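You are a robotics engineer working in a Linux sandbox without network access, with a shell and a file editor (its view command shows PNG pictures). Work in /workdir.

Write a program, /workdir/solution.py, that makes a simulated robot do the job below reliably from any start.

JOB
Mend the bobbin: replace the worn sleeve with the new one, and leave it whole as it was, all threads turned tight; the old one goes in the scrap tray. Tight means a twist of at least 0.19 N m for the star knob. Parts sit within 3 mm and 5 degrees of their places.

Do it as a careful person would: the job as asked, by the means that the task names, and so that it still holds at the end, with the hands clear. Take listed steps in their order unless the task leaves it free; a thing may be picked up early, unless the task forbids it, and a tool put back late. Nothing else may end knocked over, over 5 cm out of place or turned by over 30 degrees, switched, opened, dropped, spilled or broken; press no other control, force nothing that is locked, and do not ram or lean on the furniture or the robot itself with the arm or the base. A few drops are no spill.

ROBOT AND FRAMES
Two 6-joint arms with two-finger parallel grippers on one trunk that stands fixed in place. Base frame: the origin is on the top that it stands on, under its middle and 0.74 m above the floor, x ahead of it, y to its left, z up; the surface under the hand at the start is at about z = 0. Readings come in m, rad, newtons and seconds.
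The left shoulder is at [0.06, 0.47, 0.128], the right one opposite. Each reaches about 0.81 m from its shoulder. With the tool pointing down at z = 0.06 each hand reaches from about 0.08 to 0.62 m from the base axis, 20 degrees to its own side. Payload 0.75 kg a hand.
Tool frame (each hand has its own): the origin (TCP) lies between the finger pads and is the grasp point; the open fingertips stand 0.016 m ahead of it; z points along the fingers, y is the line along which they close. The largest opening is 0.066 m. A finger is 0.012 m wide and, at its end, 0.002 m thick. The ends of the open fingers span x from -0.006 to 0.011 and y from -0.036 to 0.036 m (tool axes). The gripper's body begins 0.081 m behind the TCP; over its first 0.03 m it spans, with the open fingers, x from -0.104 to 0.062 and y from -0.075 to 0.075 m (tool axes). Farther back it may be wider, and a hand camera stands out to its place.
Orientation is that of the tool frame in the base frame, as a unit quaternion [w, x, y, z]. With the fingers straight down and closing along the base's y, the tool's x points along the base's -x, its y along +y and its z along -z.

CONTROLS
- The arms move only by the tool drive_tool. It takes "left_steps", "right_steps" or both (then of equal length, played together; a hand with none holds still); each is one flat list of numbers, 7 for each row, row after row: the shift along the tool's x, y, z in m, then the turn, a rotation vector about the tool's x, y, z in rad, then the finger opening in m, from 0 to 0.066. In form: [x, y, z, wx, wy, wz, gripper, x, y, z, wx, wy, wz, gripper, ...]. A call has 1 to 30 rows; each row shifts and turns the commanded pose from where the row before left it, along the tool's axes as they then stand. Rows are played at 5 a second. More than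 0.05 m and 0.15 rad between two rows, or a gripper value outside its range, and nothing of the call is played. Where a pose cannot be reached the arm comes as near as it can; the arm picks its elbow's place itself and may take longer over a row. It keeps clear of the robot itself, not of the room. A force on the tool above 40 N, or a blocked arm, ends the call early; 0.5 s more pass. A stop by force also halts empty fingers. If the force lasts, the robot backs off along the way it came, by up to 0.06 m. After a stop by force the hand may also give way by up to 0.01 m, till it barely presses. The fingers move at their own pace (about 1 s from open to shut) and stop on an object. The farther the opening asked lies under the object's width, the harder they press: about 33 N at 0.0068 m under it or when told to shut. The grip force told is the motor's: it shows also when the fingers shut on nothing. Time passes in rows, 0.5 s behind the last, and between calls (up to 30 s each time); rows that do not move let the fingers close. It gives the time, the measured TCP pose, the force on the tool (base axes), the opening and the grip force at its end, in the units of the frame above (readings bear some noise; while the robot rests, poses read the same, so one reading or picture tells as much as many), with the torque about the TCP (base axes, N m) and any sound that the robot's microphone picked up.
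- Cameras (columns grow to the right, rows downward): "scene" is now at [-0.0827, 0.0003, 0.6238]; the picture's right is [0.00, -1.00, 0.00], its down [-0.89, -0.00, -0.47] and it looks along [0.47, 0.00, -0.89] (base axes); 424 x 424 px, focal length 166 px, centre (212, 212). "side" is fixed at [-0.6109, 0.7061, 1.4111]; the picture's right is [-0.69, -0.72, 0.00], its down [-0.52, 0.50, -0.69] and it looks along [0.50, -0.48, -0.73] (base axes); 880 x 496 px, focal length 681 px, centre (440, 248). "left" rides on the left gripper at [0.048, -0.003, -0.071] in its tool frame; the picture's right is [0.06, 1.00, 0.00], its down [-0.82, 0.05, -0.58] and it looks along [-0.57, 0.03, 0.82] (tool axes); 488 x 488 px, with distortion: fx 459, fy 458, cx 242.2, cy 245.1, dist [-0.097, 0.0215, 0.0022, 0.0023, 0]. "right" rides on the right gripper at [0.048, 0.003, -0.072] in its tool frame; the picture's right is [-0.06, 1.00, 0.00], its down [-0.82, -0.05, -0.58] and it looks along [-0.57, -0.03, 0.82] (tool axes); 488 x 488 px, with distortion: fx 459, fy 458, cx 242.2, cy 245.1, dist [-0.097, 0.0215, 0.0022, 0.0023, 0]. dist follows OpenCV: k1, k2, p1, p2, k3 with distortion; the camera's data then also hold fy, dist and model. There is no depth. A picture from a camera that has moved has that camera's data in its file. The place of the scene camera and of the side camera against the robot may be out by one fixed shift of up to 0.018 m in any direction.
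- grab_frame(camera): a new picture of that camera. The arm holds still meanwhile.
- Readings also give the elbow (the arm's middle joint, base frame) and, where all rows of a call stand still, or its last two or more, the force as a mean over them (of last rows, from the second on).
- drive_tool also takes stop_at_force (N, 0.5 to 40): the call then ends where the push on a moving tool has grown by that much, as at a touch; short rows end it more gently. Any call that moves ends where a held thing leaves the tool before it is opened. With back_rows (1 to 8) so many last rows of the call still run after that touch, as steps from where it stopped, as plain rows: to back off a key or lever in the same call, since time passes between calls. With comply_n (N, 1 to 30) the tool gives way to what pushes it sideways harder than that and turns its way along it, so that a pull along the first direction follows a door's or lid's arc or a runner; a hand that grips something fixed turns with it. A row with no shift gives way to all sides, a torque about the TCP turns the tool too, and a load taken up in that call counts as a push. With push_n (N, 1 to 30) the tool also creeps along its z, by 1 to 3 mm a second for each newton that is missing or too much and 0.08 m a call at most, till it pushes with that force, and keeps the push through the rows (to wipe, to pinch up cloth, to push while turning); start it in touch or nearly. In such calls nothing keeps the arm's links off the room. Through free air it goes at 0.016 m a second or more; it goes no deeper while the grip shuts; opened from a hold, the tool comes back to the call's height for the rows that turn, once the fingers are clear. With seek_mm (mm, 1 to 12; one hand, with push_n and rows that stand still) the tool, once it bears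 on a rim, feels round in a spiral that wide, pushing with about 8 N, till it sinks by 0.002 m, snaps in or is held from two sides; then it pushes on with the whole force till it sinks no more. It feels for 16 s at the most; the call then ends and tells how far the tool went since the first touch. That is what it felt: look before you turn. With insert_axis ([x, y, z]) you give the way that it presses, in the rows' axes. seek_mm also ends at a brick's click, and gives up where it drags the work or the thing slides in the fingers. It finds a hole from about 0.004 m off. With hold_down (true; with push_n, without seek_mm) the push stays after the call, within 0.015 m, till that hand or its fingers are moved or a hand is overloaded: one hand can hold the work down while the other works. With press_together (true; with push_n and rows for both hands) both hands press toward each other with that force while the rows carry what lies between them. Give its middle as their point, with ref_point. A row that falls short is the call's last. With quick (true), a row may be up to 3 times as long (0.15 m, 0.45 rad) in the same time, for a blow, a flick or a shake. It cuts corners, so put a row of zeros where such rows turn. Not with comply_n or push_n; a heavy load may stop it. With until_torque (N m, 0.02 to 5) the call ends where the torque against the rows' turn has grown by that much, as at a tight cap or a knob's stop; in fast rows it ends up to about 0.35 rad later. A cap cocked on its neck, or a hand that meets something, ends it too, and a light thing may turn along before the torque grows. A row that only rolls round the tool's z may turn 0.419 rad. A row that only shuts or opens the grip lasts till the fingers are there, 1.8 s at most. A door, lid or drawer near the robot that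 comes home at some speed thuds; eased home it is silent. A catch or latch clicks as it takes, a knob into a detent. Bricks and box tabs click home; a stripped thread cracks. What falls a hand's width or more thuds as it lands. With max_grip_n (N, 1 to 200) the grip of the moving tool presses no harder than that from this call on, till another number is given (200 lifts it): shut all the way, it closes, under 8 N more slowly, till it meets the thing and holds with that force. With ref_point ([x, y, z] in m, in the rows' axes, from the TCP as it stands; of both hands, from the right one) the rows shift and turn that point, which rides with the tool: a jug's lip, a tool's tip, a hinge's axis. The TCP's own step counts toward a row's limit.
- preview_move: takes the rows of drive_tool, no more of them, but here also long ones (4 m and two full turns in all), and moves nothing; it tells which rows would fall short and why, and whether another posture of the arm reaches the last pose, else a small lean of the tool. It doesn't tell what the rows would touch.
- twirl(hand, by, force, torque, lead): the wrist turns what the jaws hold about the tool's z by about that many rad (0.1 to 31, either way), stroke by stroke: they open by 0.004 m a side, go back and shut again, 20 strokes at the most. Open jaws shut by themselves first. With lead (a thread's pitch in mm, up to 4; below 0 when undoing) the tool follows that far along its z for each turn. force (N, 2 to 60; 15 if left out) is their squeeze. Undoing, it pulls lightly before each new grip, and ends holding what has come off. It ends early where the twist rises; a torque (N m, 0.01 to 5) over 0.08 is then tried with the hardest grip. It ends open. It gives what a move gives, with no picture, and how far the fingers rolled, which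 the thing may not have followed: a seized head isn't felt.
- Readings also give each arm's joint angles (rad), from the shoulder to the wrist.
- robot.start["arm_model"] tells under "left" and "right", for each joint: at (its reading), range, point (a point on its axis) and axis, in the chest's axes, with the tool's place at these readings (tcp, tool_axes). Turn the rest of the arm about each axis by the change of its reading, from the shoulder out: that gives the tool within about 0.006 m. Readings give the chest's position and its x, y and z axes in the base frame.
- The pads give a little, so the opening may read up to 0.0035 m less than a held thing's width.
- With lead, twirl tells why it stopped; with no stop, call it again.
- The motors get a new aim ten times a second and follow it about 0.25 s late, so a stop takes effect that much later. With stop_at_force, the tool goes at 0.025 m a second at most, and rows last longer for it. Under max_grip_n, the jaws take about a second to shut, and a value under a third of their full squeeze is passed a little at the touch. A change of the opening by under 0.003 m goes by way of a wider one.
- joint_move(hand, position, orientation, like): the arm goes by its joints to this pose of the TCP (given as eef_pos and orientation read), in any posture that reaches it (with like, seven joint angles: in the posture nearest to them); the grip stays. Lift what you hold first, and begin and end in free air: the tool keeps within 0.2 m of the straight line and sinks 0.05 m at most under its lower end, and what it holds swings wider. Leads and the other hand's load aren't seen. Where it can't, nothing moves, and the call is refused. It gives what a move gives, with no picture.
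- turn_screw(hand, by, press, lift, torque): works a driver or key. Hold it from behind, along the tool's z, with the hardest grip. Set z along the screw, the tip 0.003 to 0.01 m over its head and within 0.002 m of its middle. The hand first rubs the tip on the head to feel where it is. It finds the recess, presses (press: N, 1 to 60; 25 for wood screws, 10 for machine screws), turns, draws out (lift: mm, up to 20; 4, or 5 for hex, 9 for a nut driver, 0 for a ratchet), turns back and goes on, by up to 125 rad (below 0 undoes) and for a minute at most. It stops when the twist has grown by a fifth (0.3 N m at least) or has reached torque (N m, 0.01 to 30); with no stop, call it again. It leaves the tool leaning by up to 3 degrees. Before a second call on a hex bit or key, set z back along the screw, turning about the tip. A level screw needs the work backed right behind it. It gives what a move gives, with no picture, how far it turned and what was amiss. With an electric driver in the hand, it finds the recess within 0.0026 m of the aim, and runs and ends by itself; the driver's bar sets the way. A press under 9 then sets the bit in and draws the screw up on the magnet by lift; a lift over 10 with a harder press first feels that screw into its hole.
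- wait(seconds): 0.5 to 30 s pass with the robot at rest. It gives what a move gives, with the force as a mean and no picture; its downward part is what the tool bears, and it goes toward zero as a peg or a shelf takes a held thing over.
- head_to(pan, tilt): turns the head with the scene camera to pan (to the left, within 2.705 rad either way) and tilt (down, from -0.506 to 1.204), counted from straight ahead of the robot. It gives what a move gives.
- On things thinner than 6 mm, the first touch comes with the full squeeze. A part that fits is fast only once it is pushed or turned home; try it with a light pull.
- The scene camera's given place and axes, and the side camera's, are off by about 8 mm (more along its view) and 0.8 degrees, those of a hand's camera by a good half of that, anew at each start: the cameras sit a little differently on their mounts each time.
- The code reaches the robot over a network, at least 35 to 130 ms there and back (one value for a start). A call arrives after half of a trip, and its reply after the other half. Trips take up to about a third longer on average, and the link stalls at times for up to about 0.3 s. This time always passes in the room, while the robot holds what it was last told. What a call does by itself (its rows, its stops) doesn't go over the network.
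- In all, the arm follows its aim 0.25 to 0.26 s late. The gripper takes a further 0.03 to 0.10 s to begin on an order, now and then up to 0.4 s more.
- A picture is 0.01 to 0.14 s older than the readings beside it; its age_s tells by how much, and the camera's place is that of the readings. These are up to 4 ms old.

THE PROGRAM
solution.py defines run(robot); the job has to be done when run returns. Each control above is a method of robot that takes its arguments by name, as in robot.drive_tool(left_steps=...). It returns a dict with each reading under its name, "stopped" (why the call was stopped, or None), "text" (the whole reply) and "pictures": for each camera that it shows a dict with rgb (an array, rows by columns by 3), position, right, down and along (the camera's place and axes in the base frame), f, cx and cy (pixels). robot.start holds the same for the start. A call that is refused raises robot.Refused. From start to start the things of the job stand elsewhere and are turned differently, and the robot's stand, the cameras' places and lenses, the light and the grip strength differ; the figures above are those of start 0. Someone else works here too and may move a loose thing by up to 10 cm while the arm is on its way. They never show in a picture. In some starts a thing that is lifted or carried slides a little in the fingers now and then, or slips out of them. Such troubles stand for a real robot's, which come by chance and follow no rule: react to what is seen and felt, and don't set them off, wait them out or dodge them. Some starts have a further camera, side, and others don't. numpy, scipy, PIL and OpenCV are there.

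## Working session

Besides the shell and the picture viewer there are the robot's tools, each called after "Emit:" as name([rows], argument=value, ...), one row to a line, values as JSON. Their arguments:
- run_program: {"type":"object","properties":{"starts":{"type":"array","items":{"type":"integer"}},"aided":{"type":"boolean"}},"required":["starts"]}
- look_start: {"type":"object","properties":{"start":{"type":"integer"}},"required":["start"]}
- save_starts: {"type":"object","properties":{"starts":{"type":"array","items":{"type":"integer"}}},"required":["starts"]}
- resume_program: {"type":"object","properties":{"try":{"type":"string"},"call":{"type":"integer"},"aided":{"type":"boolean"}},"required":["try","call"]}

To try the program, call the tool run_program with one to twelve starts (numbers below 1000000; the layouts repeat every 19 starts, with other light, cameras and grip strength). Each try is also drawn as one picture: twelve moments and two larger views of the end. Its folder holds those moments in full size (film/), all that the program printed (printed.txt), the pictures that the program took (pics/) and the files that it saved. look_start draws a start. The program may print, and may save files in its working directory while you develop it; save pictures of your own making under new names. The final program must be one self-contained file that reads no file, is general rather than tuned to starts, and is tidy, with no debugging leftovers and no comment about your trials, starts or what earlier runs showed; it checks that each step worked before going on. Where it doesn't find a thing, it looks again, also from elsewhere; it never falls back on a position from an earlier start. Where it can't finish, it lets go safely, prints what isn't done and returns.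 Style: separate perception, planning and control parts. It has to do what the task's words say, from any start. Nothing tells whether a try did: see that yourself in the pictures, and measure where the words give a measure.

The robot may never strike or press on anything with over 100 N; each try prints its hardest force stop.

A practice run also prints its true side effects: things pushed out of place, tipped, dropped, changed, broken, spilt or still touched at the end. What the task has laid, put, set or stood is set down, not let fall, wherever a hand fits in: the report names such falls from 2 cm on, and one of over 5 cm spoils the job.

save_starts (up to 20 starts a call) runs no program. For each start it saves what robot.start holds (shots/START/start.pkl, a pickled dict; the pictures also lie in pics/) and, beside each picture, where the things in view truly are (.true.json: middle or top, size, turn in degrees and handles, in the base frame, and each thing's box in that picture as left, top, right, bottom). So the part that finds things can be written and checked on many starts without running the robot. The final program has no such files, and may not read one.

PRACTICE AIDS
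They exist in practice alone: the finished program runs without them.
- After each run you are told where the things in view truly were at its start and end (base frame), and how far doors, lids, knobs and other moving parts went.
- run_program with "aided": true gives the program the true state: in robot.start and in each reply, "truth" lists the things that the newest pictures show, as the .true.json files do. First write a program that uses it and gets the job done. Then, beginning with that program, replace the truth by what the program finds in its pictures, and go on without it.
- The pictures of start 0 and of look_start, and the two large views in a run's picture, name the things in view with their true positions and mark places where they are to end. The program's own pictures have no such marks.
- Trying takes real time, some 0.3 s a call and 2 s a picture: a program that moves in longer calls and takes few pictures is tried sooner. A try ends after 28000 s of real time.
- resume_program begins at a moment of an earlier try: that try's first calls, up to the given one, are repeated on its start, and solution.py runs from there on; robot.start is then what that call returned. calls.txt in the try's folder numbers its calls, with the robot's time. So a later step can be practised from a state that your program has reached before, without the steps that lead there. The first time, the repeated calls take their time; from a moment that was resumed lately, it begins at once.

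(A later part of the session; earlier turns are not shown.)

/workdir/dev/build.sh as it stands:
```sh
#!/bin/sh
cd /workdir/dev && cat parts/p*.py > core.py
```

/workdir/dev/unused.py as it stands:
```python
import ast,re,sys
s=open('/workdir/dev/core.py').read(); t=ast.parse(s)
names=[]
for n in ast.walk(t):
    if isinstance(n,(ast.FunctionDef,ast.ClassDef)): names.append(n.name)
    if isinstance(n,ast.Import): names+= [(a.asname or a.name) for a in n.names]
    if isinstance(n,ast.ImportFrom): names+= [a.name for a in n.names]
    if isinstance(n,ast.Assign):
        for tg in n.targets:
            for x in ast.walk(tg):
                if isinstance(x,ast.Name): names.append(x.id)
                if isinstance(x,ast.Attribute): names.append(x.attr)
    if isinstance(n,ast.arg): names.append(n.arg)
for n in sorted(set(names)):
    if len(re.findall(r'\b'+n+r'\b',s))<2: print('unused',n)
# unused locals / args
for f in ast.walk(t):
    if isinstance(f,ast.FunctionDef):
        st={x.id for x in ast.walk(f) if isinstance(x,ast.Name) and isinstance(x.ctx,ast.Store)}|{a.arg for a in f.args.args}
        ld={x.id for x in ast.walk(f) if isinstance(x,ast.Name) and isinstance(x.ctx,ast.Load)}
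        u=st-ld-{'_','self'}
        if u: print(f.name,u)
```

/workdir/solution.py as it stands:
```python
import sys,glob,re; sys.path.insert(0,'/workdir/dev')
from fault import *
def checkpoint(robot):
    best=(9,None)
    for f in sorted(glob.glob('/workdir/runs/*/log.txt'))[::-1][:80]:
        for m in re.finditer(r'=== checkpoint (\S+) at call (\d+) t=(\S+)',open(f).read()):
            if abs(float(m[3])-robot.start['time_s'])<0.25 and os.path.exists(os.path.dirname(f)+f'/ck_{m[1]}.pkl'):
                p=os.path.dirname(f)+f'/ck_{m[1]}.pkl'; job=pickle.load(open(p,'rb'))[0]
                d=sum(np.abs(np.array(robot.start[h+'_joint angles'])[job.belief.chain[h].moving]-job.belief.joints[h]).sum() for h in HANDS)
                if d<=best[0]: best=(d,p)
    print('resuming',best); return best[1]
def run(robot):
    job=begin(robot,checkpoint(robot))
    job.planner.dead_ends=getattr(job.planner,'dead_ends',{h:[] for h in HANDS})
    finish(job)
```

View /workdir/runs/066_start81/film.png

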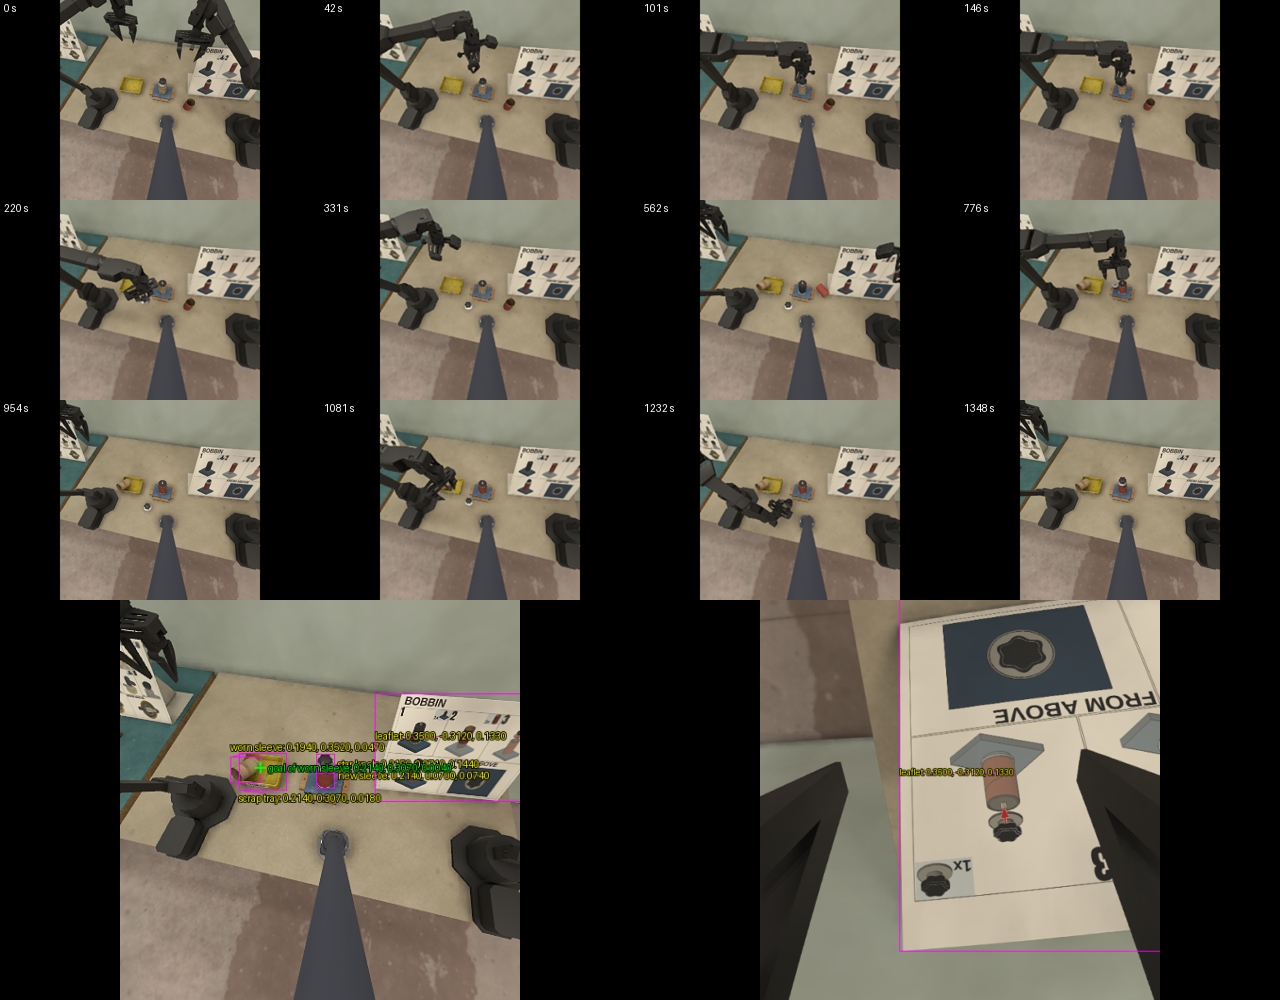

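```bash
cd /workdir && sed -n '262,290p;372,422p' runs/066_start81/log.txt | grep -v -E "lead|^  File|^    [a-z]|Trace" | cut -c1-260
```

```text
         ~~~~^^
    ~~~~~~~~~^^^^^^^^^^^^^^^^^^^^^^^^
    ~~~~~~~~^^^^^^^^^^^^^^^^^^^^^^^^^
    ~~~~~~~~~~~~~~~~^^^^^^^^^^^^^^^^^^^^^^^^^^^^^^
core.Trouble: the left hand was stopped: stopped in row 6 (left hand): the held thing left the tool; the commanded pose is now the measured one

=== end 05_put_the_star_knob_back cpu 5.6
!!! Could not put the star knob back this time: the left hand was stopped: stopped in row 6 (left hand): the held thing left the tool; the commanded pose is now the measured one
--> recover 
[391] t=1002.9 left rows 3 sum [0. 0. 0.] roll 0.00 g 0.066 {'max_grip_n': 25} -> [0.0857, 0.1522, 0.0543] j7 2.728 F [-0.5, -1.5, 1.9] T [0.23, 0.09, 0.04] op 0.0652 0.0 
[409] t=1065.5 left rows 6 sum [ 0.4 -1.5 35.7] roll -0.00 g 0.066  -> [0.0861, 0.1509, 0.0263] j7 2.719 F [-0.8, -2.0, 4.0] T [0.2, 0.08, 0.03] op 0.0652 0.0 
   fit left 410 knob 0.70 n=137 each [0.7] |u| 0.4 [ 0.2 -0.2  0.2][ 0.  -0.   0.1] 0.99s
   fit left 410 knob 0.70 n=137 each [0.7] |u| 0.2 [ 0.2 -0.2  0.2][ 0.  -0.1  0.1] 0.34s
      knob: [0.0845 0.1432 0.0159] tilt 0.21 yaw -24  | true [0.081, 0.146, 0.016] tilt 0 yaw 7.0
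[411] t=1068.9 left rows 3 sum [0. 0. 0.] roll 0.00 g 0.0 {'max_grip_n': 25} -> [0.0862, 0.1523, 0.0252] j7 2.719 F [0.0, -2.7, 4.1] T [0.22, -0.02, 0.03] op 0.0376 23.9 
   fit left 412 knob 0.67 n=92 each [0.67] |u| 0.6 [0.5 0.4 0.1][-0.1 -0.1 -0.1] 0.77s
   fit left 412 knob 0.68 n=92 each [0.68] |u| 0.3 [0.5 0.4 0.1][-0.1 -0.2 -0.1] 0.29s
      knob: [0.0853 0.1426 0.0158] tilt 0.20 yaw -24 | in left: [ 0.3 -0.  27.3] ax [ 0.     0.004 -1.   ] | true [0.081, 0.145, 0.016] tilt 0 yaw 7.0
[413] t=1071.8 left rows 6 sum [  2.7  -1.1 -36.8] roll 0.00 g 0.0  -> [0.0868, 0.1543, 0.0519] j7 2.71 F [-0.2, -0.5, -6.6] T [-0.23, -0.1, -0.01] op 0.0376 23.4 
   fit left 414 knob 0.65 n=92 each [0.65] |u| 0.3 [ 0.   0.1 -0. ][ 0.5 -0.  -0.1] 0.83s
   fit left 414 knob 0.65 n=92 each [0.65] |u| 0.1 [0.  0.1 0. ][ 0.6 -0.  -0.1] 0.31s
      knob: [0.0859 0.1449 0.0428] tilt 0.76 yaw -24 | in left: [ 0.2 -0.  27.3] ax [ 0.009  0.004 -1.   ] | true [0.083, 0.147, 0.043] tilt 0 yaw 7.0
--> carry left [0.218 0.069 0.   ] (0.163, 0.128) 
--> draw_off left
--> park 
--> travel [0.218 0.07  0.19 ]
[415] t=1075.9 left rows 30 sum [  -5.5  -83.1 -132.9] roll -0.24 g 0.0  -> [0.08, 0.2255, 0.1001] j7 2.716 F [-0.9, 5.5, 0.0] T [0.12, 0.09, 0.06] op 0.0 0.1 stopped in row 10 (left hand): the held thing left the tool; the commanded pose is now the measured o
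      >> stopped in row 10 (left hand): the held thing left the tool; the commanded pose is now the measured one
         ~~~~^^
    ~~~~~~~~~~~~~~~~~~^^^^^^^^^^^^^^^^^^^^^^^^^^^^^^^^^^^^^^^^^^^^^^^^^^^^^^^^^^^^^^^^^^^^
    ~~~~~~~~~~~~~~~~~^^^^^^^^^^^^^^^^^^^^^^^^^^^^^^^^^^^^^^^^^^^^^^^^^^^^^^
    ~~~~~~~~~~^^^^^^
    ~~~~~~~~~~~~~~~~^^^^^^^^^^^^^^^^^^^^^^^^^^^^^^^^^^^^^^^^^^^^^^^^^^^^
core.Trouble: the left hand was stopped: stopped in row 10 (left hand): the held thing left the tool; the commanded pose is now the measured one

=== end 07_put_the_star_knob_back cpu 7.0
!!! Could not put the star knob back this time: the left hand was stopped: stopped in row 10 (left hand): the held thing left the tool; the commanded pose is now the measured one
--> recover 
```

```bash
cd /workdir && sed -n '505,556p;780,803p' runs/066_start81/log.txt | grep -v -E "lead|^  File|^    [a-z]|Trace" | cut -c1-260; echo; grep -h -c "left the tool" runs/06[0-4]*/printed.txt | tr '\n' ' '
```

```text
[435] t=1140.4 left rows 6 sum [-7.4 -0.3 34.4] roll -0.00 g 0.066  -> [0.1266, 0.1522, 0.0264] j7 -1.178 F [-0.5, -1.6, 4.1] T [0.23, 0.05, 0.12] op 0.0659 0.1 
   fit left 436 knob 0.86 n=128 each [0.86] |u| 0.8 [0.6 0.2 0.2][-0.  -0.1  0.1] 0.86s
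   fit left 436 knob 0.86 n=128 each [0.86] |u| 0.3 [0.6 0.2 0.2][ 0.  -0.1  0.1] 0.38s
      knob: [0.1244 0.1426 0.016 ] tilt 0.35 yaw -21  | true [0.12, 0.146, 0.016] tilt 0 yaw 9.0
[437] t=1143.9 left rows 3 sum [0. 0. 0.] roll 0.00 g 0.0 {'max_grip_n': 25} -> [0.1269, 0.1531, 0.0245] j7 -1.18 F [-0.2, 1.9, 4.6] T [0.06, 0.05, -0.05] op 0.0375 22.9 
   fit left 438 knob 0.87 n=84 each [0.87] |u| 0.7 [-0.8  0.2 -0.1][ 0.1 -0.1 -0.1] 0.72s
   fit left 438 knob 0.88 n=84 each [0.88] |u| 0.3 [-0.8  0.2 -0.1][ 0.2 -0.1 -0.1] 0.47s
      knob: [0.1244 0.1428 0.0162] tilt 0.42 yaw -21 | in left: [-7.4  0.1 25.3] ax [ 0.254  0.001 -0.967] | true [0.12, 0.146, 0.016] tilt 0 yaw 9.0
[439] t=1147.0 left rows 6 sum [  9.2   3.5 -35. ] roll -0.00 g 0.0  -> [0.1277, 0.154, 0.052] j7 -1.225 F [-0.4, -1.3, -6.8] T [-0.26, -0.05, -0.1] op 0.0375 23.5 
   fit left 440 knob 0.88 n=84 each [0.88] |u| 0.1 [-0.  0. -0.][ 0. -0. -0.] 0.89s
   fit left 440 knob 0.88 n=84 each [0.88] |u| 0.0 [-0.  0. -0.][ 0.1  0.  -0. ] 0.50s
      knob: [0.1253 0.144  0.0439] tilt 0.34 yaw -21 | in left: [-7.4  0.1 25.3] ax [ 0.253  0.001 -0.967] | true [0.122, 0.147, 0.044] tilt 0 yaw 9.0
--> carry left [0.218 0.069 0.   ] (0.163, 0.128) 
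--> draw_off left
--> park 
--> travel [0.219 0.07  0.189]
[441] t=1151.3 left rows 30 sum [  67.6   -8.2 -117.3] roll -0.35 g 0.0  -> [0.1142, 0.2129, 0.0994] j7 -1.234 F [1.1, 6.1, -1.6] T [-0.18, 0.06, -0.02] op 0.0001 5.9 stopped in row 11 (left hand): the held thing left the tool; the commanded pose is now the me
      >> stopped in row 11 (left hand): the held thing left the tool; the commanded pose is now the measured one
         ~~~~^^
    ~~~~~~~~~~~~~~~~~~^^^^^^^^^^^^^^^^^^^^^^^^^^^^^^^^^^^^^^^^^^^^^^^^^^^^^^^^^^^^^^^^^^^^
    ~~~~~~~~~~~~~~~~~^^^^^^^^^^^^^^^^^^^^^^^^^^^^^^^^^^^^^^^^^^^^^^^^^^^^^^
    ~~~~~~~~~~^^^^^^
    ~~~~~~~~~~~~~~~~^^^^^^^^^^^^^^^^^^^^^^^^^^^^^^^^^^^^^^^^^^^^^^^^^^^^
core.Trouble: the left hand was stopped: stopped in row 11 (left hand): the held thing left the tool; the commanded pose is now the measured one

=== end 09_put_the_star_knob_back cpu 7.2
!!! Could not put the star knob back this time: the left hand was stopped: stopped in row 11 (left hand): the held thing left the tool; the commanded pose is now the measured one
--> recover 
[443] t=1153.4 left rows 3 sum [0. 0. 0.] roll 0.00 g 0.066 {'max_grip_n': 25} -> [0.1149, 0.2119, 0.0995] j7 -1.234 F [0.1, 2.3, -0.5] T [0.13, 0.07, 0.07] op 0.0657 0.1 
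[490] t=1290.4 left rows 6 sum [ 0.4  1.  36.3] roll -0.00 g 0.066  -> [0.1093, 0.1447, 0.0252] j7 -1.688 F [1.4, -1.7, 3.7] T [0.22, 0.09, -0.01] op 0.0658 0.1 
   fit left 491 knob 0.76 n=136 each [0.76] |u| 0.4 [ 0.1 -0.3  0.2][-0. -0.  0.] 0.88s
   fit left 491 knob 0.76 n=136 each [0.76] |u| 0.2 [ 0.1 -0.2  0.2][ 0. -0.  0.] 0.30s
      knob: [0.1078 0.1361 0.0158] tilt 0.19 yaw -32  | true [0.105, 0.139, 0.016] tilt 0 yaw 58.0
[492] t=1293.7 left rows 3 sum [0. 0. 0.] roll 0.00 g 0.0 {'max_grip_n': 25} -> [0.1092, 0.1454, 0.0236] j7 -1.686 F [0.2, 0.8, 4.8] T [-0.08, 0.1, 0.01] op 0.0375 23.4 
   fit left 493 knob 0.72 n=90 each [0.72] |u| 0.7 [-0.6  0.4 -0. ][0.2 0.  0.1] 0.91s
   fit left 493 knob 0.72 n=90 each [0.72] |u| 0.4 [-0.6  0.5 -0. ][0.3 0.1 0.1] 0.32s
      knob: [0.1082 0.1363 0.016 ] tilt 0.19 yaw -32 | in left: [-0.3  0.1 25.4] ax [-0.003 -0.001 -1.   ] | true [0.105, 0.139, 0.016] tilt 0 yaw 58.0
[494] t=1296.6 left rows 6 sum [  0.9   2.9 -37. ] roll -0.00 g 0.0  -> [0.1087, 0.1472, 0.0517] j7 -1.686 F [-0.2, -0.5, -7.6] T [-0.25, 0.04, 0.04] op 0.0375 23.4 
   fit left 495 knob 0.56 n=92 each [0.56] |u| 2.3 [ 0.9  0.6 -2.3][ 1.1 -1.8 -0.2] 0.88s
   fit left 495 knob 0.68 n=94 each [0.68] |u| 0.7 [ 1.2  0.7 -2.7][ 2.2 -3.7 -0. ] 0.32s
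      knob: [0.1078 0.1384 0.0416] tilt 4.37 yaw -32 | in left: [ 1.1  0.  28. ] ax [-0.078 -0.    -0.997] | true [0.105, 0.141, 0.042] tilt 4 yaw 58.0
--> carry left [0.218 0.069 0.   ] (0.163, 0.128) 
--> draw_off left
--> park 
--> travel [0.219 0.069 0.191]
[496] t=1304.7 left rows 30 sum [  60.9   14.6 -138. ] roll -0.21 g 0.0  -> [0.1941, 0.1431, 0.189] j7 -1.766 F [-2.7, 6.7, -5.0] T [-0.17, -0.19, 0.01] op 0.0375 23.3 
[497] t=1307.5 left rows 11 sum [ 9.6 67.7 -2.4] roll 0.00 g 0.0  -> [0.2209, 0.0783, 0.1887] j7 -1.754 F [-4.2, 8.9, -4.8] T [-0.19, -0.18, -0.02] op 0.0375 22.8 
--> enter left 0.133 0.0035
   fit left 498 knob 0.50 n=95 each [0.5] |u| 0.1 [-0. -0. -0.][0. 0. 0.] 1.00s

0 0 0 0 0 0 0 1 1 0 0 0 
```

```bash
cd /workdir && for s in 76 77 78 79 80 81 82 83; do echo "== $s"; grep "#### DROP" runs/064_start$s/log.txt; done; sed -n '1,56p' runs/066_start81/log.txt | grep -E "knob:|^\[" | cut -c1-200 | tail -14;  sed -n '109,176p' runs/066_start81/log.txt | grep -E "knob:|^\[" | cut -c1-200 | tail -12
```

```text
== 76
#### DROP knob [ 0.2163 -0.0259  0.1863]
== 77
#### DROP knob [0.2037 0.0402 0.1698]
#### DROP worn [0.2595 0.0189 0.2329]
#### DROP new [ 0.1609 -0.0985  0.1423]
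#### DROP knob [0.1282 0.0985 0.0889]
== 78
#### DROP knob [ 0.4092 -0.0825  0.1537]
#### DROP worn [0.2769 0.1894 0.2339]
#### DROP new [ 0.1698 -0.2541  0.1139]
#### DROP knob [0.3827 0.0926 0.1237]
== 79
#### DROP knob [ 0.0653 -0.1869  0.1544]
#### DROP worn [0.1727 0.153  0.1188]
#### DROP new [ 0.1803 -0.2892  0.1267]
#### DROP knob [ 0.0484 -0.2506  0.0912]
== 80
#### DROP knob [ 0.2667 -0.0733  0.2089]
#### DROP worn [ 0.1708 -0.066   0.2312]
#### DROP new [ 0.1074 -0.2573  0.1304]
#### DROP knob [ 0.2465 -0.1838  0.0953]
== 81
#### DROP knob [0.0846 0.1417 0.1372]
#### DROP worn [0.2158 0.3043 0.194 ]
#### DROP new [ 0.1477 -0.0803  0.2033]
#### DROP knob [0.1961 0.1268 0.1816]
== 82
#### DROP knob [ 0.1383 -0.0686  0.2105]
#### DROP worn [ 0.2131 -0.0305  0.202 ]
== 83
#### DROP knob [ 0.2941 -0.0791  0.2089]
#### DROP worn [0.1737 0.1506 0.2365]
#### DROP new [ 0.108  -0.2997  0.0908]
#### DROP knob [0.3508 0.1073 0.072 ]
[326] t=824.1 left rows 6 sum [ 4.3  0.4 42. ] roll -0.01 g 0.066  -> [0.2441, 0.1316, 0.0497] j7 -1.829 F [1.3, -0.2, 3.9] T [0.1, 0.14, -0.18] op 0.0656 0.0 
      knob: [0.2446 0.1268 0.032 ] tilt 179.79 yaw -163  | true [0.241, 0.129, 0.032] tilt 180 yaw -132.0
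[328] t=826.7 left rows 3 sum [0. 0. 0.] roll 0.00 g 0.0 {'max_grip_n': 25} -> [0.2433, 0.1313, 0.0493] j7 -1.833 F [-0.4, -0.1, 3.5] T [0.12, 0.02, -0.09] op 0.0513 20.1 
      knob: [0.2455 0.1265 0.0324] tilt 179.72 yaw -162 | in left: [-2.4 -0.2  1.1] ax [ 0.575 -0.002  0.818] | true [0.242, 0.128, 0.032] tilt 180 yaw -132.0
[330] t=829.6 left rows 6 sum [-23.8   0.7 -30.7] roll 0.02 g 0.0  -> [0.2413, 0.1319, 0.0764] j7 -1.756 F [-0.3, -1.5, -7.2] T [-0.11, -0.18, 0.15] op 0.0513 20.6 
      knob: [0.2425 0.1255 0.059 ] tilt 170.91 yaw -163 | in left: [-1.1 -0.2  1.2] ax [ 0.447 -0.001  0.895] | true [0.239, 0.127, 0.059] tilt 171 yaw -132.0
[332] t=837.8 left rows 30 sum [ 27.7  48.8 -14. ] roll -0.29 g 0.0  -> [0.3002, 0.1366, 0.0788] j7 -1.059 F [-6.5, 8.5, -1.6] T [-0.25, -0.04, 0.03] op 0.0513 19.9 
[333] t=843.5 left rows 26 sum [  5.3  36.5 -11.9] roll -0.61 g 0.0  -> [0.3476, 0.1309, 0.0808] j7 -0.534 F [1.6, -2.1, 1.9] T [0.24, 0.03, 0.05] op 0.0513 20.3 
      knob: [0.3492 0.1415 0.0727] tilt 105.97 yaw -161 | in left: [-1.1 -0.1  1.2] ax [0.447 0.    0.895] | true [0.346, 0.143, 0.073] tilt 106 yaw -118.0
[335] t=846.7 left rows 7 sum [-28.8  -2.5  28.5] roll -0.00 g 0.0  -> [0.3462, 0.134, 0.0395] j7 -0.49 F [-0.2, 0.0, 1.8] T [0.23, 0.04, 0.07] op 0.0513 21.2 
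      knob: [0.3477 0.1448 0.0316] tilt 104.90 yaw -162 | in left: [-1.1 -0.1  1.2] ax [ 0.446 -0.     0.895] | true [0.344, 0.146, 0.031] tilt 105 yaw -121.0
[337] t=850.1 left rows 8 sum [-9.7  0.3  7.6] roll -0.00 g 0.0  -> [0.3467, 0.1329, 0.0321] j7 -0.482 F [1.1, -3.6, 7.4] T [0.33, 0.21, 0.15] op 0.0513 20.4 
      knob: [0.3482 0.1436 0.0248] tilt 103.06 yaw -164 | in left: [-1.3 -0.   1.1] ax [ 0.479 -0.001  0.878] | true [0.345, 0.144, 0.025] tilt 103 yaw -124.0
[339] t=852.6 left rows 3 sum [0. 0. 0.] roll 0.00 g 0.066 {'max_grip_n': 25} -> [0.3463, 0.1331, 0.0274] j7 -0.471 F [-0.4, 2.1, 2.9] T [0.23, 0.04, 0.06] op 0.0658 0.2 
[361] t=914.1 left rows 6 sum [-21.4  -1.2 -31.6] roll 0.01 g 0.0  -> [0.3501, 0.1553, 0.0493] j7 -1.312 F [0.6, -0.1, -7.0] T [-0.08, -0.15, 0.21] op 0.0411 25.0 
      knob: [0.354  0.1425 0.0496] tilt 106.63 yaw -87 | in left: [-24.7  -0.3   8.6] ax [ 0.97   0.005 -0.244] | true [0.35, 0.145, 0.05] tilt 106 yaw -151.0
[363] t=922.0 left rows 30 sum [  -8.1 -190.7  -53.5] roll 0.87 g 0.0  -> [0.1637, 0.2095, 0.1019] j7 -1.08 F [3.3, -7.0, -1.8] T [-0.26, 0.0, 0.02] op 0.0411 24.3 
[364] t=928.6 left rows 30 sum [-33.2  41.9 -25.1] roll 0.96 g 0.0  -> [0.0964, 0.1494, 0.1247] j7 -1.03 F [-1.2, -0.7, 2.8] T [0.17, -0.05, 0.27] op 0.0411 24.9 
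[365] t=930.3 left rows 6 sum [-23.5  -1.3  23.2] roll -0.00 g 0.0  -> [0.0968, 0.1481, 0.0916] j7 -0.923 F [-1.2, -0.4, 3.5] T [0.12, -0.09, 0.24] op 0.0411 24.8 
      knob: [0.0894 0.1422 0.0802] tilt 29.00 yaw -20 | in left: [-25.1   0.   10.1] ax [ 0.964 -0.002 -0.267] | true [0.086, 0.143, 0.081] tilt 30 yaw 14.0
[367] t=933.5 left rows 7 sum [-30.5  -3.4  28.9] roll 0.02 g 0.0  -> [0.0959, 0.1487, 0.0487] j7 -0.815 F [-1.3, -1.2, 2.7] T [0.14, -0.14, 0.18] op 0.0411 24.8 
      knob: [0.0876 0.1434 0.037 ] tilt 29.95 yaw -20 | in left: [-25.1   0.   10.1] ax [ 0.964 -0.002 -0.267] | true [0.084, 0.144, 0.038] tilt 31 yaw 14.0
[369] t=936.5 left rows 7 sum [-7.8 -1.2  8.9] roll -0.00 g 0.0  -> [0.0971, 0.1488, 0.0378] j7 -0.777 F [-1.7, 0.8, 4.1] T [0.12, -0.08, 0.2] op 0.0411 24.8 
      knob: [0.0889 0.1432 0.0262] tilt 29.85 yaw -20 | in left: [-25.1   0.   10.1] ax [ 0.963 -0.003 -0.268] | true [0.085, 0.144, 0.027] tilt 31 yaw 15.0
[371] t=939.2 left rows 3 sum [0. 0. 0.] roll 0.00 g 0.066 {'max_grip_n': 25} -> [0.0968, 0.1483, 0.037] j7 -0.775 F [-1.5, -1.3, 2.1] T [0.09, -0.17, 0.19] op 0.066 0.1 
[372] t=942.4 left rows 13 sum [ 74.1   7.6 -76.1] roll -0.02 g 0.066  -> [0.096, 0.1499, 0.1355] j7 -1.1 F [0.2, -0.3, -4.8] T [-0.15, 0.05, -0.18] op 0.066 0.1 
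```

```bash
cd /workdir && export OMP_NUM_THREADS=1 OPENBLAS_NUM_THREADS=1 && bash dev/build.sh; awk 'length>120' dev/core.py; python3 dev/unused.py; python3 dev/t_fuzz.py 2>&1 | tail -3; python3 -m pyflakes dev/core.py 2>&1 | head; rm -rf dev/parts_v9; cp -r dev/parts dev/parts_v9; cp dev/core.py solution.py; wc -l solution.py
```

```text
{'find the star knob': 128, 'find the worn sleeve': 112, 'find the new sleeve': 98, 'scrap the worn sleeve': 104, 'unscrew the star knob': 168, 'stand the worn sleeve up': 34, 'tighten the star knob': 4, 'done': 4, 'put the star knob aside': 84, 'put the star knob back': 12, 'stand the new sleeve up': 48, 'fit the new sleeve': 32, 'stand the star knob up': 196, 'find the scrap tray': 1024, 'find the bobbin stand': 2048}
python3.13: No module named pyflakes
2036 solution.py
```

Emit:
run_program(starts=[136,137,138,139,140,141,142,143,144,145,146,147])

```text
start 136: the program ran to its end; ended at 714 s after 359 calls; force stops 0; side effects: none; picture: runs/068_start136/film.png
truly, at the start (base frame, m): new sleeve middle [0.2, -0.256, 0.044], turned 153.0 degrees; star knob middle [0.165, -0.08, 0.135], turned -90.0 degrees; worn sleeve middle [0.165, -0.08, 0.074], turned -90.0 degrees; drum scrap top [0.165, 0.15, 0.004], turned -87.0 degrees; leaflet middle [0.431, -0.399, 0.133], turned -88.0 degrees; bobbin stand middle [0.165, -0.08, 0.067], turned -90.0 degrees; leaflet middle [0.409, 0.83, 0.133], turned -90.0 degrees
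truly, at the end (base frame, m): new sleeve middle [0.165, -0.079, 0.074], turned 153.0 degrees; star knob middle [0.165, -0.079, 0.135], turned -141.0 degrees; worn sleeve middle [0.169, 0.153, 0.048], turned -139.0 degrees; drum scrap top [0.165, 0.15, 0.004], turned -87.0 degrees; leaflet middle [0.431, -0.399, 0.133], turned -88.0 degrees
The bobbin is mended.

start 137: the program ran to its end; ended at 686 s after 329 calls; force stops 0; side effects: none; picture: runs/068_start137/film.png
truly, at the start (base frame, m): new sleeve middle [0.11, -0.242, 0.044], turned 4.0 degrees; star knob middle [0.165, -0.08, 0.135], turned -90.0 degrees; worn sleeve middle [0.165, -0.08, 0.074], turned -90.0 degrees; drum scrap top [0.165, 0.15, 0.004], turned -87.0 degrees; leaflet middle [0.462, -0.403, 0.133], turned -90.0 degrees; bobbin stand middle [0.165, -0.08, 0.067], turned -90.0 degrees; leaflet middle [0.409, 0.83, 0.133], turned -90.0 degrees
truly, at the end (base frame, m): new sleeve middle [0.165, -0.079, 0.074], turned -46.0 degrees; star knob middle [0.165, -0.079, 0.135], turned -141.0 degrees; worn sleeve middle [0.166, 0.154, 0.048], turned -127.0 degrees; drum scrap top [0.165, 0.15, 0.004], turned -87.0 degrees; leaflet middle [0.462, -0.403, 0.133], turned -90.0 degrees
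The bobbin is mended.

start 138: the program ran to its end; ended at 708 s after 340 calls; force stops 0; side effects: none; picture: runs/068_start138/film.png
truly, at the start (base frame, m): new sleeve middle [0.14, -0.119, 0.044], turned -136.0 degrees; star knob middle [0.215, 0.07, 0.135], turned -90.0 degrees; worn sleeve middle [0.215, 0.07, 0.074], turned -90.0 degrees; drum scrap top [0.215, 0.3, 0.004], turned -87.0 degrees; bobbin stand middle [0.215, 0.07, 0.067], turned -90.0 degrees; scrap tray middle [0.215, 0.3, 0.018], turned -87.0 degrees; leaflet middle [0.35, -0.312, 0.133], turned -85.0 degrees
truly, at the end (base frame, m): new sleeve middle [0.216, 0.069, 0.074], turned -124.0 degrees; star knob middle [0.215, 0.069, 0.135], turned 102.0 degrees; worn sleeve middle [0.215, 0.307, 0.048], turned -88.0 degrees; drum scrap top [0.215, 0.3, 0.004], turned -87.0 degrees; leaflet middle [0.35, -0.312, 0.133], turned -85.0 degrees; scrap tray middle [0.215, 0.3, 0.018], turned -87.0 degrees
The bobbin is mended.

start 139: the program ran to its end; ended at 736 s after 358 calls; force stops 0; side effects: none; picture: runs/068_start139/film.png
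truly, at the start (base frame, m): new sleeve middle [0.218, -0.195, 0.044], turned 130.0 degrees; star knob middle [0.215, -0.03, 0.135], turned -90.0 degrees; worn sleeve middle [0.215, -0.03, 0.074], turned -90.0 degrees; drum scrap top [0.215, 0.2, 0.004], turned -87.0 degrees; bobbin stand middle [0.215, -0.03, 0.067], turned -90.0 degrees; scrap tray middle [0.215, 0.2, 0.018], turned -87.0 degrees; leaflet middle [0.421, -0.427, 0.133], turned -84.0 degrees
truly, at the end (base frame, m): new sleeve middle [0.215, -0.03, 0.074], turned -169.0 degrees; star knob middle [0.216, -0.03, 0.135], turned 39.0 degrees; worn sleeve middle [0.216, 0.204, 0.048], turned -119.0 degrees; drum scrap top [0.215, 0.2, 0.004], turned -87.0 degrees; leaflet middle [0.421, -0.427, 0.133], turned -84.0 degrees; scrap tray middle [0.215, 0.2, 0.018], turned -87.0 degrees
The bobbin is mended.

start 140: the program ran to its end; ended at 702 s after 349 calls; force stops 0; side effects: none; picture: runs/068_start140/film.png
truly, at the start (base frame, m): new sleeve middle [0.109, -0.294, 0.044], turned -17.0 degrees; star knob middle [0.165, -0.08, 0.135], turned -90.0 degrees; worn sleeve middle [0.165, -0.08, 0.074], turned -90.0 degrees; drum scrap top [0.165, 0.15, 0.004], turned -87.0 degrees; leaflet middle [0.482, -0.392, 0.133], turned -84.0 degrees; bobbin stand middle [0.165, -0.08, 0.067], turned -90.0 degrees; leaflet middle [0.409, 0.83, 0.133], turned -90.0 degrees
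truly, at the end (base frame, m): new sleeve middle [0.165, -0.079, 0.074], turned -115.0 degrees; star knob middle [0.164, -0.079, 0.135], turned -156.0 degrees; worn sleeve middle [0.16, 0.154, 0.048], turned -65.0 degrees; drum scrap top [0.165, 0.15, 0.004], turned -87.0 degrees; leaflet middle [0.482, -0.392, 0.133], turned -84.0 degrees
The bobbin is mended.

start 141: the program ran to its end; ended at 680 s after 342 calls; force stops 0; side effects: none; picture: runs/068_start141/film.png
truly, at the start (base frame, m): new sleeve middle [0.234, -0.214, 0.044], turned 86.0 degrees; star knob middle [0.165, -0.08, 0.135], turned -90.0 degrees; worn sleeve middle [0.165, -0.08, 0.074], turned -90.0 degrees; drum scrap top [0.165, 0.15, 0.004], turned -87.0 degrees; bobbin stand middle [0.165, -0.08, 0.067], turned -90.0 degrees; leaflet middle [0.502, -0.414, 0.133], turned -109.0 degrees; scrap tray middle [0.165, 0.15, 0.018], turned -87.0 degrees
truly, at the end (base frame, m): new sleeve middle [0.165, -0.079, 0.074], turned 47.0 degrees; star knob middle [0.165, -0.079, 0.135], turned -157.0 degrees; worn sleeve middle [0.16, 0.156, 0.048], turned -147.0 degrees; drum scrap top [0.165, 0.15, 0.004], turned -87.0 degrees; leaflet middle [0.502, -0.414, 0.133], turned -109.0 degrees
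The bobbin is mended.

start 142: the program ran to its end; ended at 675 s after 331 calls; force stops 0; side effects: none; picture: runs/068_start142/film.png
truly, at the start (base frame, m): new sleeve middle [0.305, -0.172, 0.044], turned 135.0 degrees; star knob middle [0.165, -0.08, 0.135], turned -90.0 degrees; worn sleeve middle [0.165, -0.08, 0.074], turned -90.0 degrees; drum scrap top [0.165, 0.15, 0.004], turned -87.0 degrees; bobbin stand middle [0.165, -0.08, 0.067], turned -90.0 degrees; scrap tray middle [0.165, 0.15, 0.018], turned -87.0 degrees; leaflet middle [0.445, -0.468, 0.133], turned -79.0 degrees
truly, at the end (base frame, m): new sleeve middle [0.165, -0.08, 0.074], turned 56.0 degrees; star knob middle [0.165, -0.08, 0.135], turned 99.0 degrees; worn sleeve middle [0.168, 0.152, 0.048], turned -114.0 degrees; drum scrap top [0.165, 0.15, 0.004], turned -87.0 degrees; leaflet middle [0.445, -0.468, 0.133], turned -79.0 degrees
The bobbin is mended.

start 143: the program ran to its end; ended at 753 s after 375 calls; force stops 0; side effects: none; picture: runs/068_start143/film.png
truly, at the start (base frame, m): new sleeve middle [0.151, -0.173, 0.044], turned 24.0 degrees; star knob middle [0.215, -0.03, 0.135], turned -90.0 degrees; worn sleeve middle [0.215, -0.03, 0.074], turned -90.0 degrees; drum scrap top [0.215, 0.2, 0.004], turned -87.0 degrees; bobbin stand middle [0.215, -0.03, 0.067], turned -90.0 degrees; leaflet middle [0.434, -0.336, 0.133], turned -78.0 degrees; scrap tray middle [0.215, 0.2, 0.018], turned -87.0 degrees
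truly, at the end (base frame, m): new sleeve middle [0.214, -0.03, 0.074], turned 73.0 degrees; star knob middle [0.214, -0.029, 0.135], turned -18.0 degrees; worn sleeve middle [0.219, 0.209, 0.048], turned 173.0 degrees; drum scrap top [0.215, 0.2, 0.004], turned -87.0 degrees; leaflet middle [0.434, -0.336, 0.133], turned -78.0 degrees; scrap tray middle [0.215, 0.2, 0.018], turned -87.0 degrees
Could not scrap the worn sleeve this time: the new sleeve is not where it was
The bobbin is mended.

start 144: the program ran to its end; ended at 754 s after 364 calls; force stops 0; side effects: none; picture: runs/068_start144/film.png
truly, at the start (base frame, m): new sleeve middle [0.254, -0.41, 0.044], turned 130.0 degrees; star knob middle [0.265, -0.08, 0.135], turned -90.0 degrees; worn sleeve middle [0.265, -0.08, 0.074], turned -90.0 degrees; drum scrap top [0.265, 0.15, 0.004], turned -87.0 degrees; bobbin stand middle [0.265, -0.08, 0.067], turned -90.0 degrees; leaflet middle [0.546, -0.404, 0.133], turned -84.0 degrees; leaflet middle [0.509, 0.83, 0.133], turned -90.0 degrees; scrap tray middle [0.265, 0.15, 0.018], turned -87.0 degrees
truly, at the end (base frame, m): new sleeve middle [0.265, -0.079, 0.074], turned 81.0 degrees; star knob middle [0.265, -0.079, 0.135], turned 79.0 degrees; worn sleeve middle [0.262, 0.151, 0.048], turned -69.0 degrees; drum scrap top [0.265, 0.15, 0.004], turned -87.0 degrees; leaflet middle [0.546, -0.404, 0.133], turned -84.0 degrees
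Could not put the star knob back this time: the right hand was stopped: stopped in row 11 (right hand): the held thing left the tool; the commanded pose is now the measured one
The bobbin is mended.

start 145: the program ran to its end; ended at 628 s after 328 calls; force stops 0; side effects: none; picture: runs/068_start145/film.png
truly, at the start (base frame, m): new sleeve middle [0.266, -0.363, 0.044], turned -160.0 degrees; star knob middle [0.215, -0.13, 0.135], turned -90.0 degrees; worn sleeve middle [0.215, -0.13, 0.074], turned -90.0 degrees; drum scrap top [0.215, 0.1, 0.004], turned -87.0 degrees; leaflet middle [0.486, -0.447, 0.133], turned -109.0 degrees; bobbin stand middle [0.215, -0.13, 0.067], turned -90.0 degrees; leaflet middle [0.459, 0.78, 0.133], turned -90.0 degrees
truly, at the end (base frame, m): new sleeve middle [0.216, -0.129, 0.074], turned -139.0 degrees; star knob middle [0.216, -0.129, 0.135], turned -51.0 degrees; worn sleeve middle [0.217, 0.106, 0.048], turned -127.0 degrees; drum scrap top [0.215, 0.1, 0.004], turned -87.0 degrees; leaflet middle [0.486, -0.447, 0.133], turned -109.0 degrees; leaflet middle [0.459, 0.78, 0.133], turned -90.0 degrees
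The bobbin is mended.

start 146: the program ran to its end; ended at 714 s after 351 calls; force stops 0; side effects: none; picture: runs/068_start146/film.png
truly, at the start (base frame, m): new sleeve middle [0.109, -0.222, 0.044], turned 58.0 degrees; star knob middle [0.165, 0.02, 0.135], turned -90.0 degrees; worn sleeve middle [0.165, 0.02, 0.074], turned -90.0 degrees; drum scrap top [0.165, 0.25, 0.004], turned -87.0 degrees; scrap tray middle [0.165, 0.25, 0.018], turned -87.0 degrees; bobbin stand middle [0.165, 0.02, 0.067], turned -90.0 degrees; leaflet middle [0.337, -0.335, 0.133], turned -84.0 degrees
truly, at the end (base frame, m): new sleeve middle [0.165, 0.021, 0.074], turned -52.0 degrees; star knob middle [0.165, 0.02, 0.135], turned 68.0 degrees; worn sleeve middle [0.17, 0.256, 0.048], turned -109.0 degrees; drum scrap top [0.165, 0.25, 0.004], turned -87.0 degrees; leaflet middle [0.337, -0.335, 0.133], turned -84.0 degrees; scrap tray middle [0.165, 0.25, 0.018], turned -87.0 degrees
The bobbin is mended.

start 147: the program ran to its end; ended at 624 s after 307 calls; force stops 0; side effects: none; picture: runs/068_start147/film.png
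truly, at the start (base frame, m): new sleeve middle [0.066, -0.152, 0.044], turned 100.0 degrees; star knob middle [0.215, -0.13, 0.135], turned -90.0 degrees; worn sleeve middle [0.215, -0.13, 0.074], turned -90.0 degrees; drum scrap top [0.215, 0.1, 0.004], turned -87.0 degrees; leaflet middle [0.421, -0.419, 0.133], turned -85.0 degrees; leaflet middle [0.459, 0.78, 0.133], turned -90.0 degrees; bobbin stand middle [0.215, -0.13, 0.067], turned -90.0 degrees
truly, at the end (base frame, m): new sleeve middle [0.216, -0.129, 0.074], turned 82.0 degrees; star knob middle [0.216, -0.129, 0.135], turned 69.0 degrees; worn sleeve middle [0.214, 0.105, 0.048], turned -30.0 degrees; drum scrap top [0.215, 0.1, 0.004], turned -87.0 degrees; leaflet middle [0.421, -0.419, 0.133], turned -85.0 degrees; leaflet middle [0.459, 0.78, 0.133], turned -90.0 degrees; bobbin stand middle [0.216, -0.129, 0.067], turned -90.0 degrees
The bobbin is mended.
```

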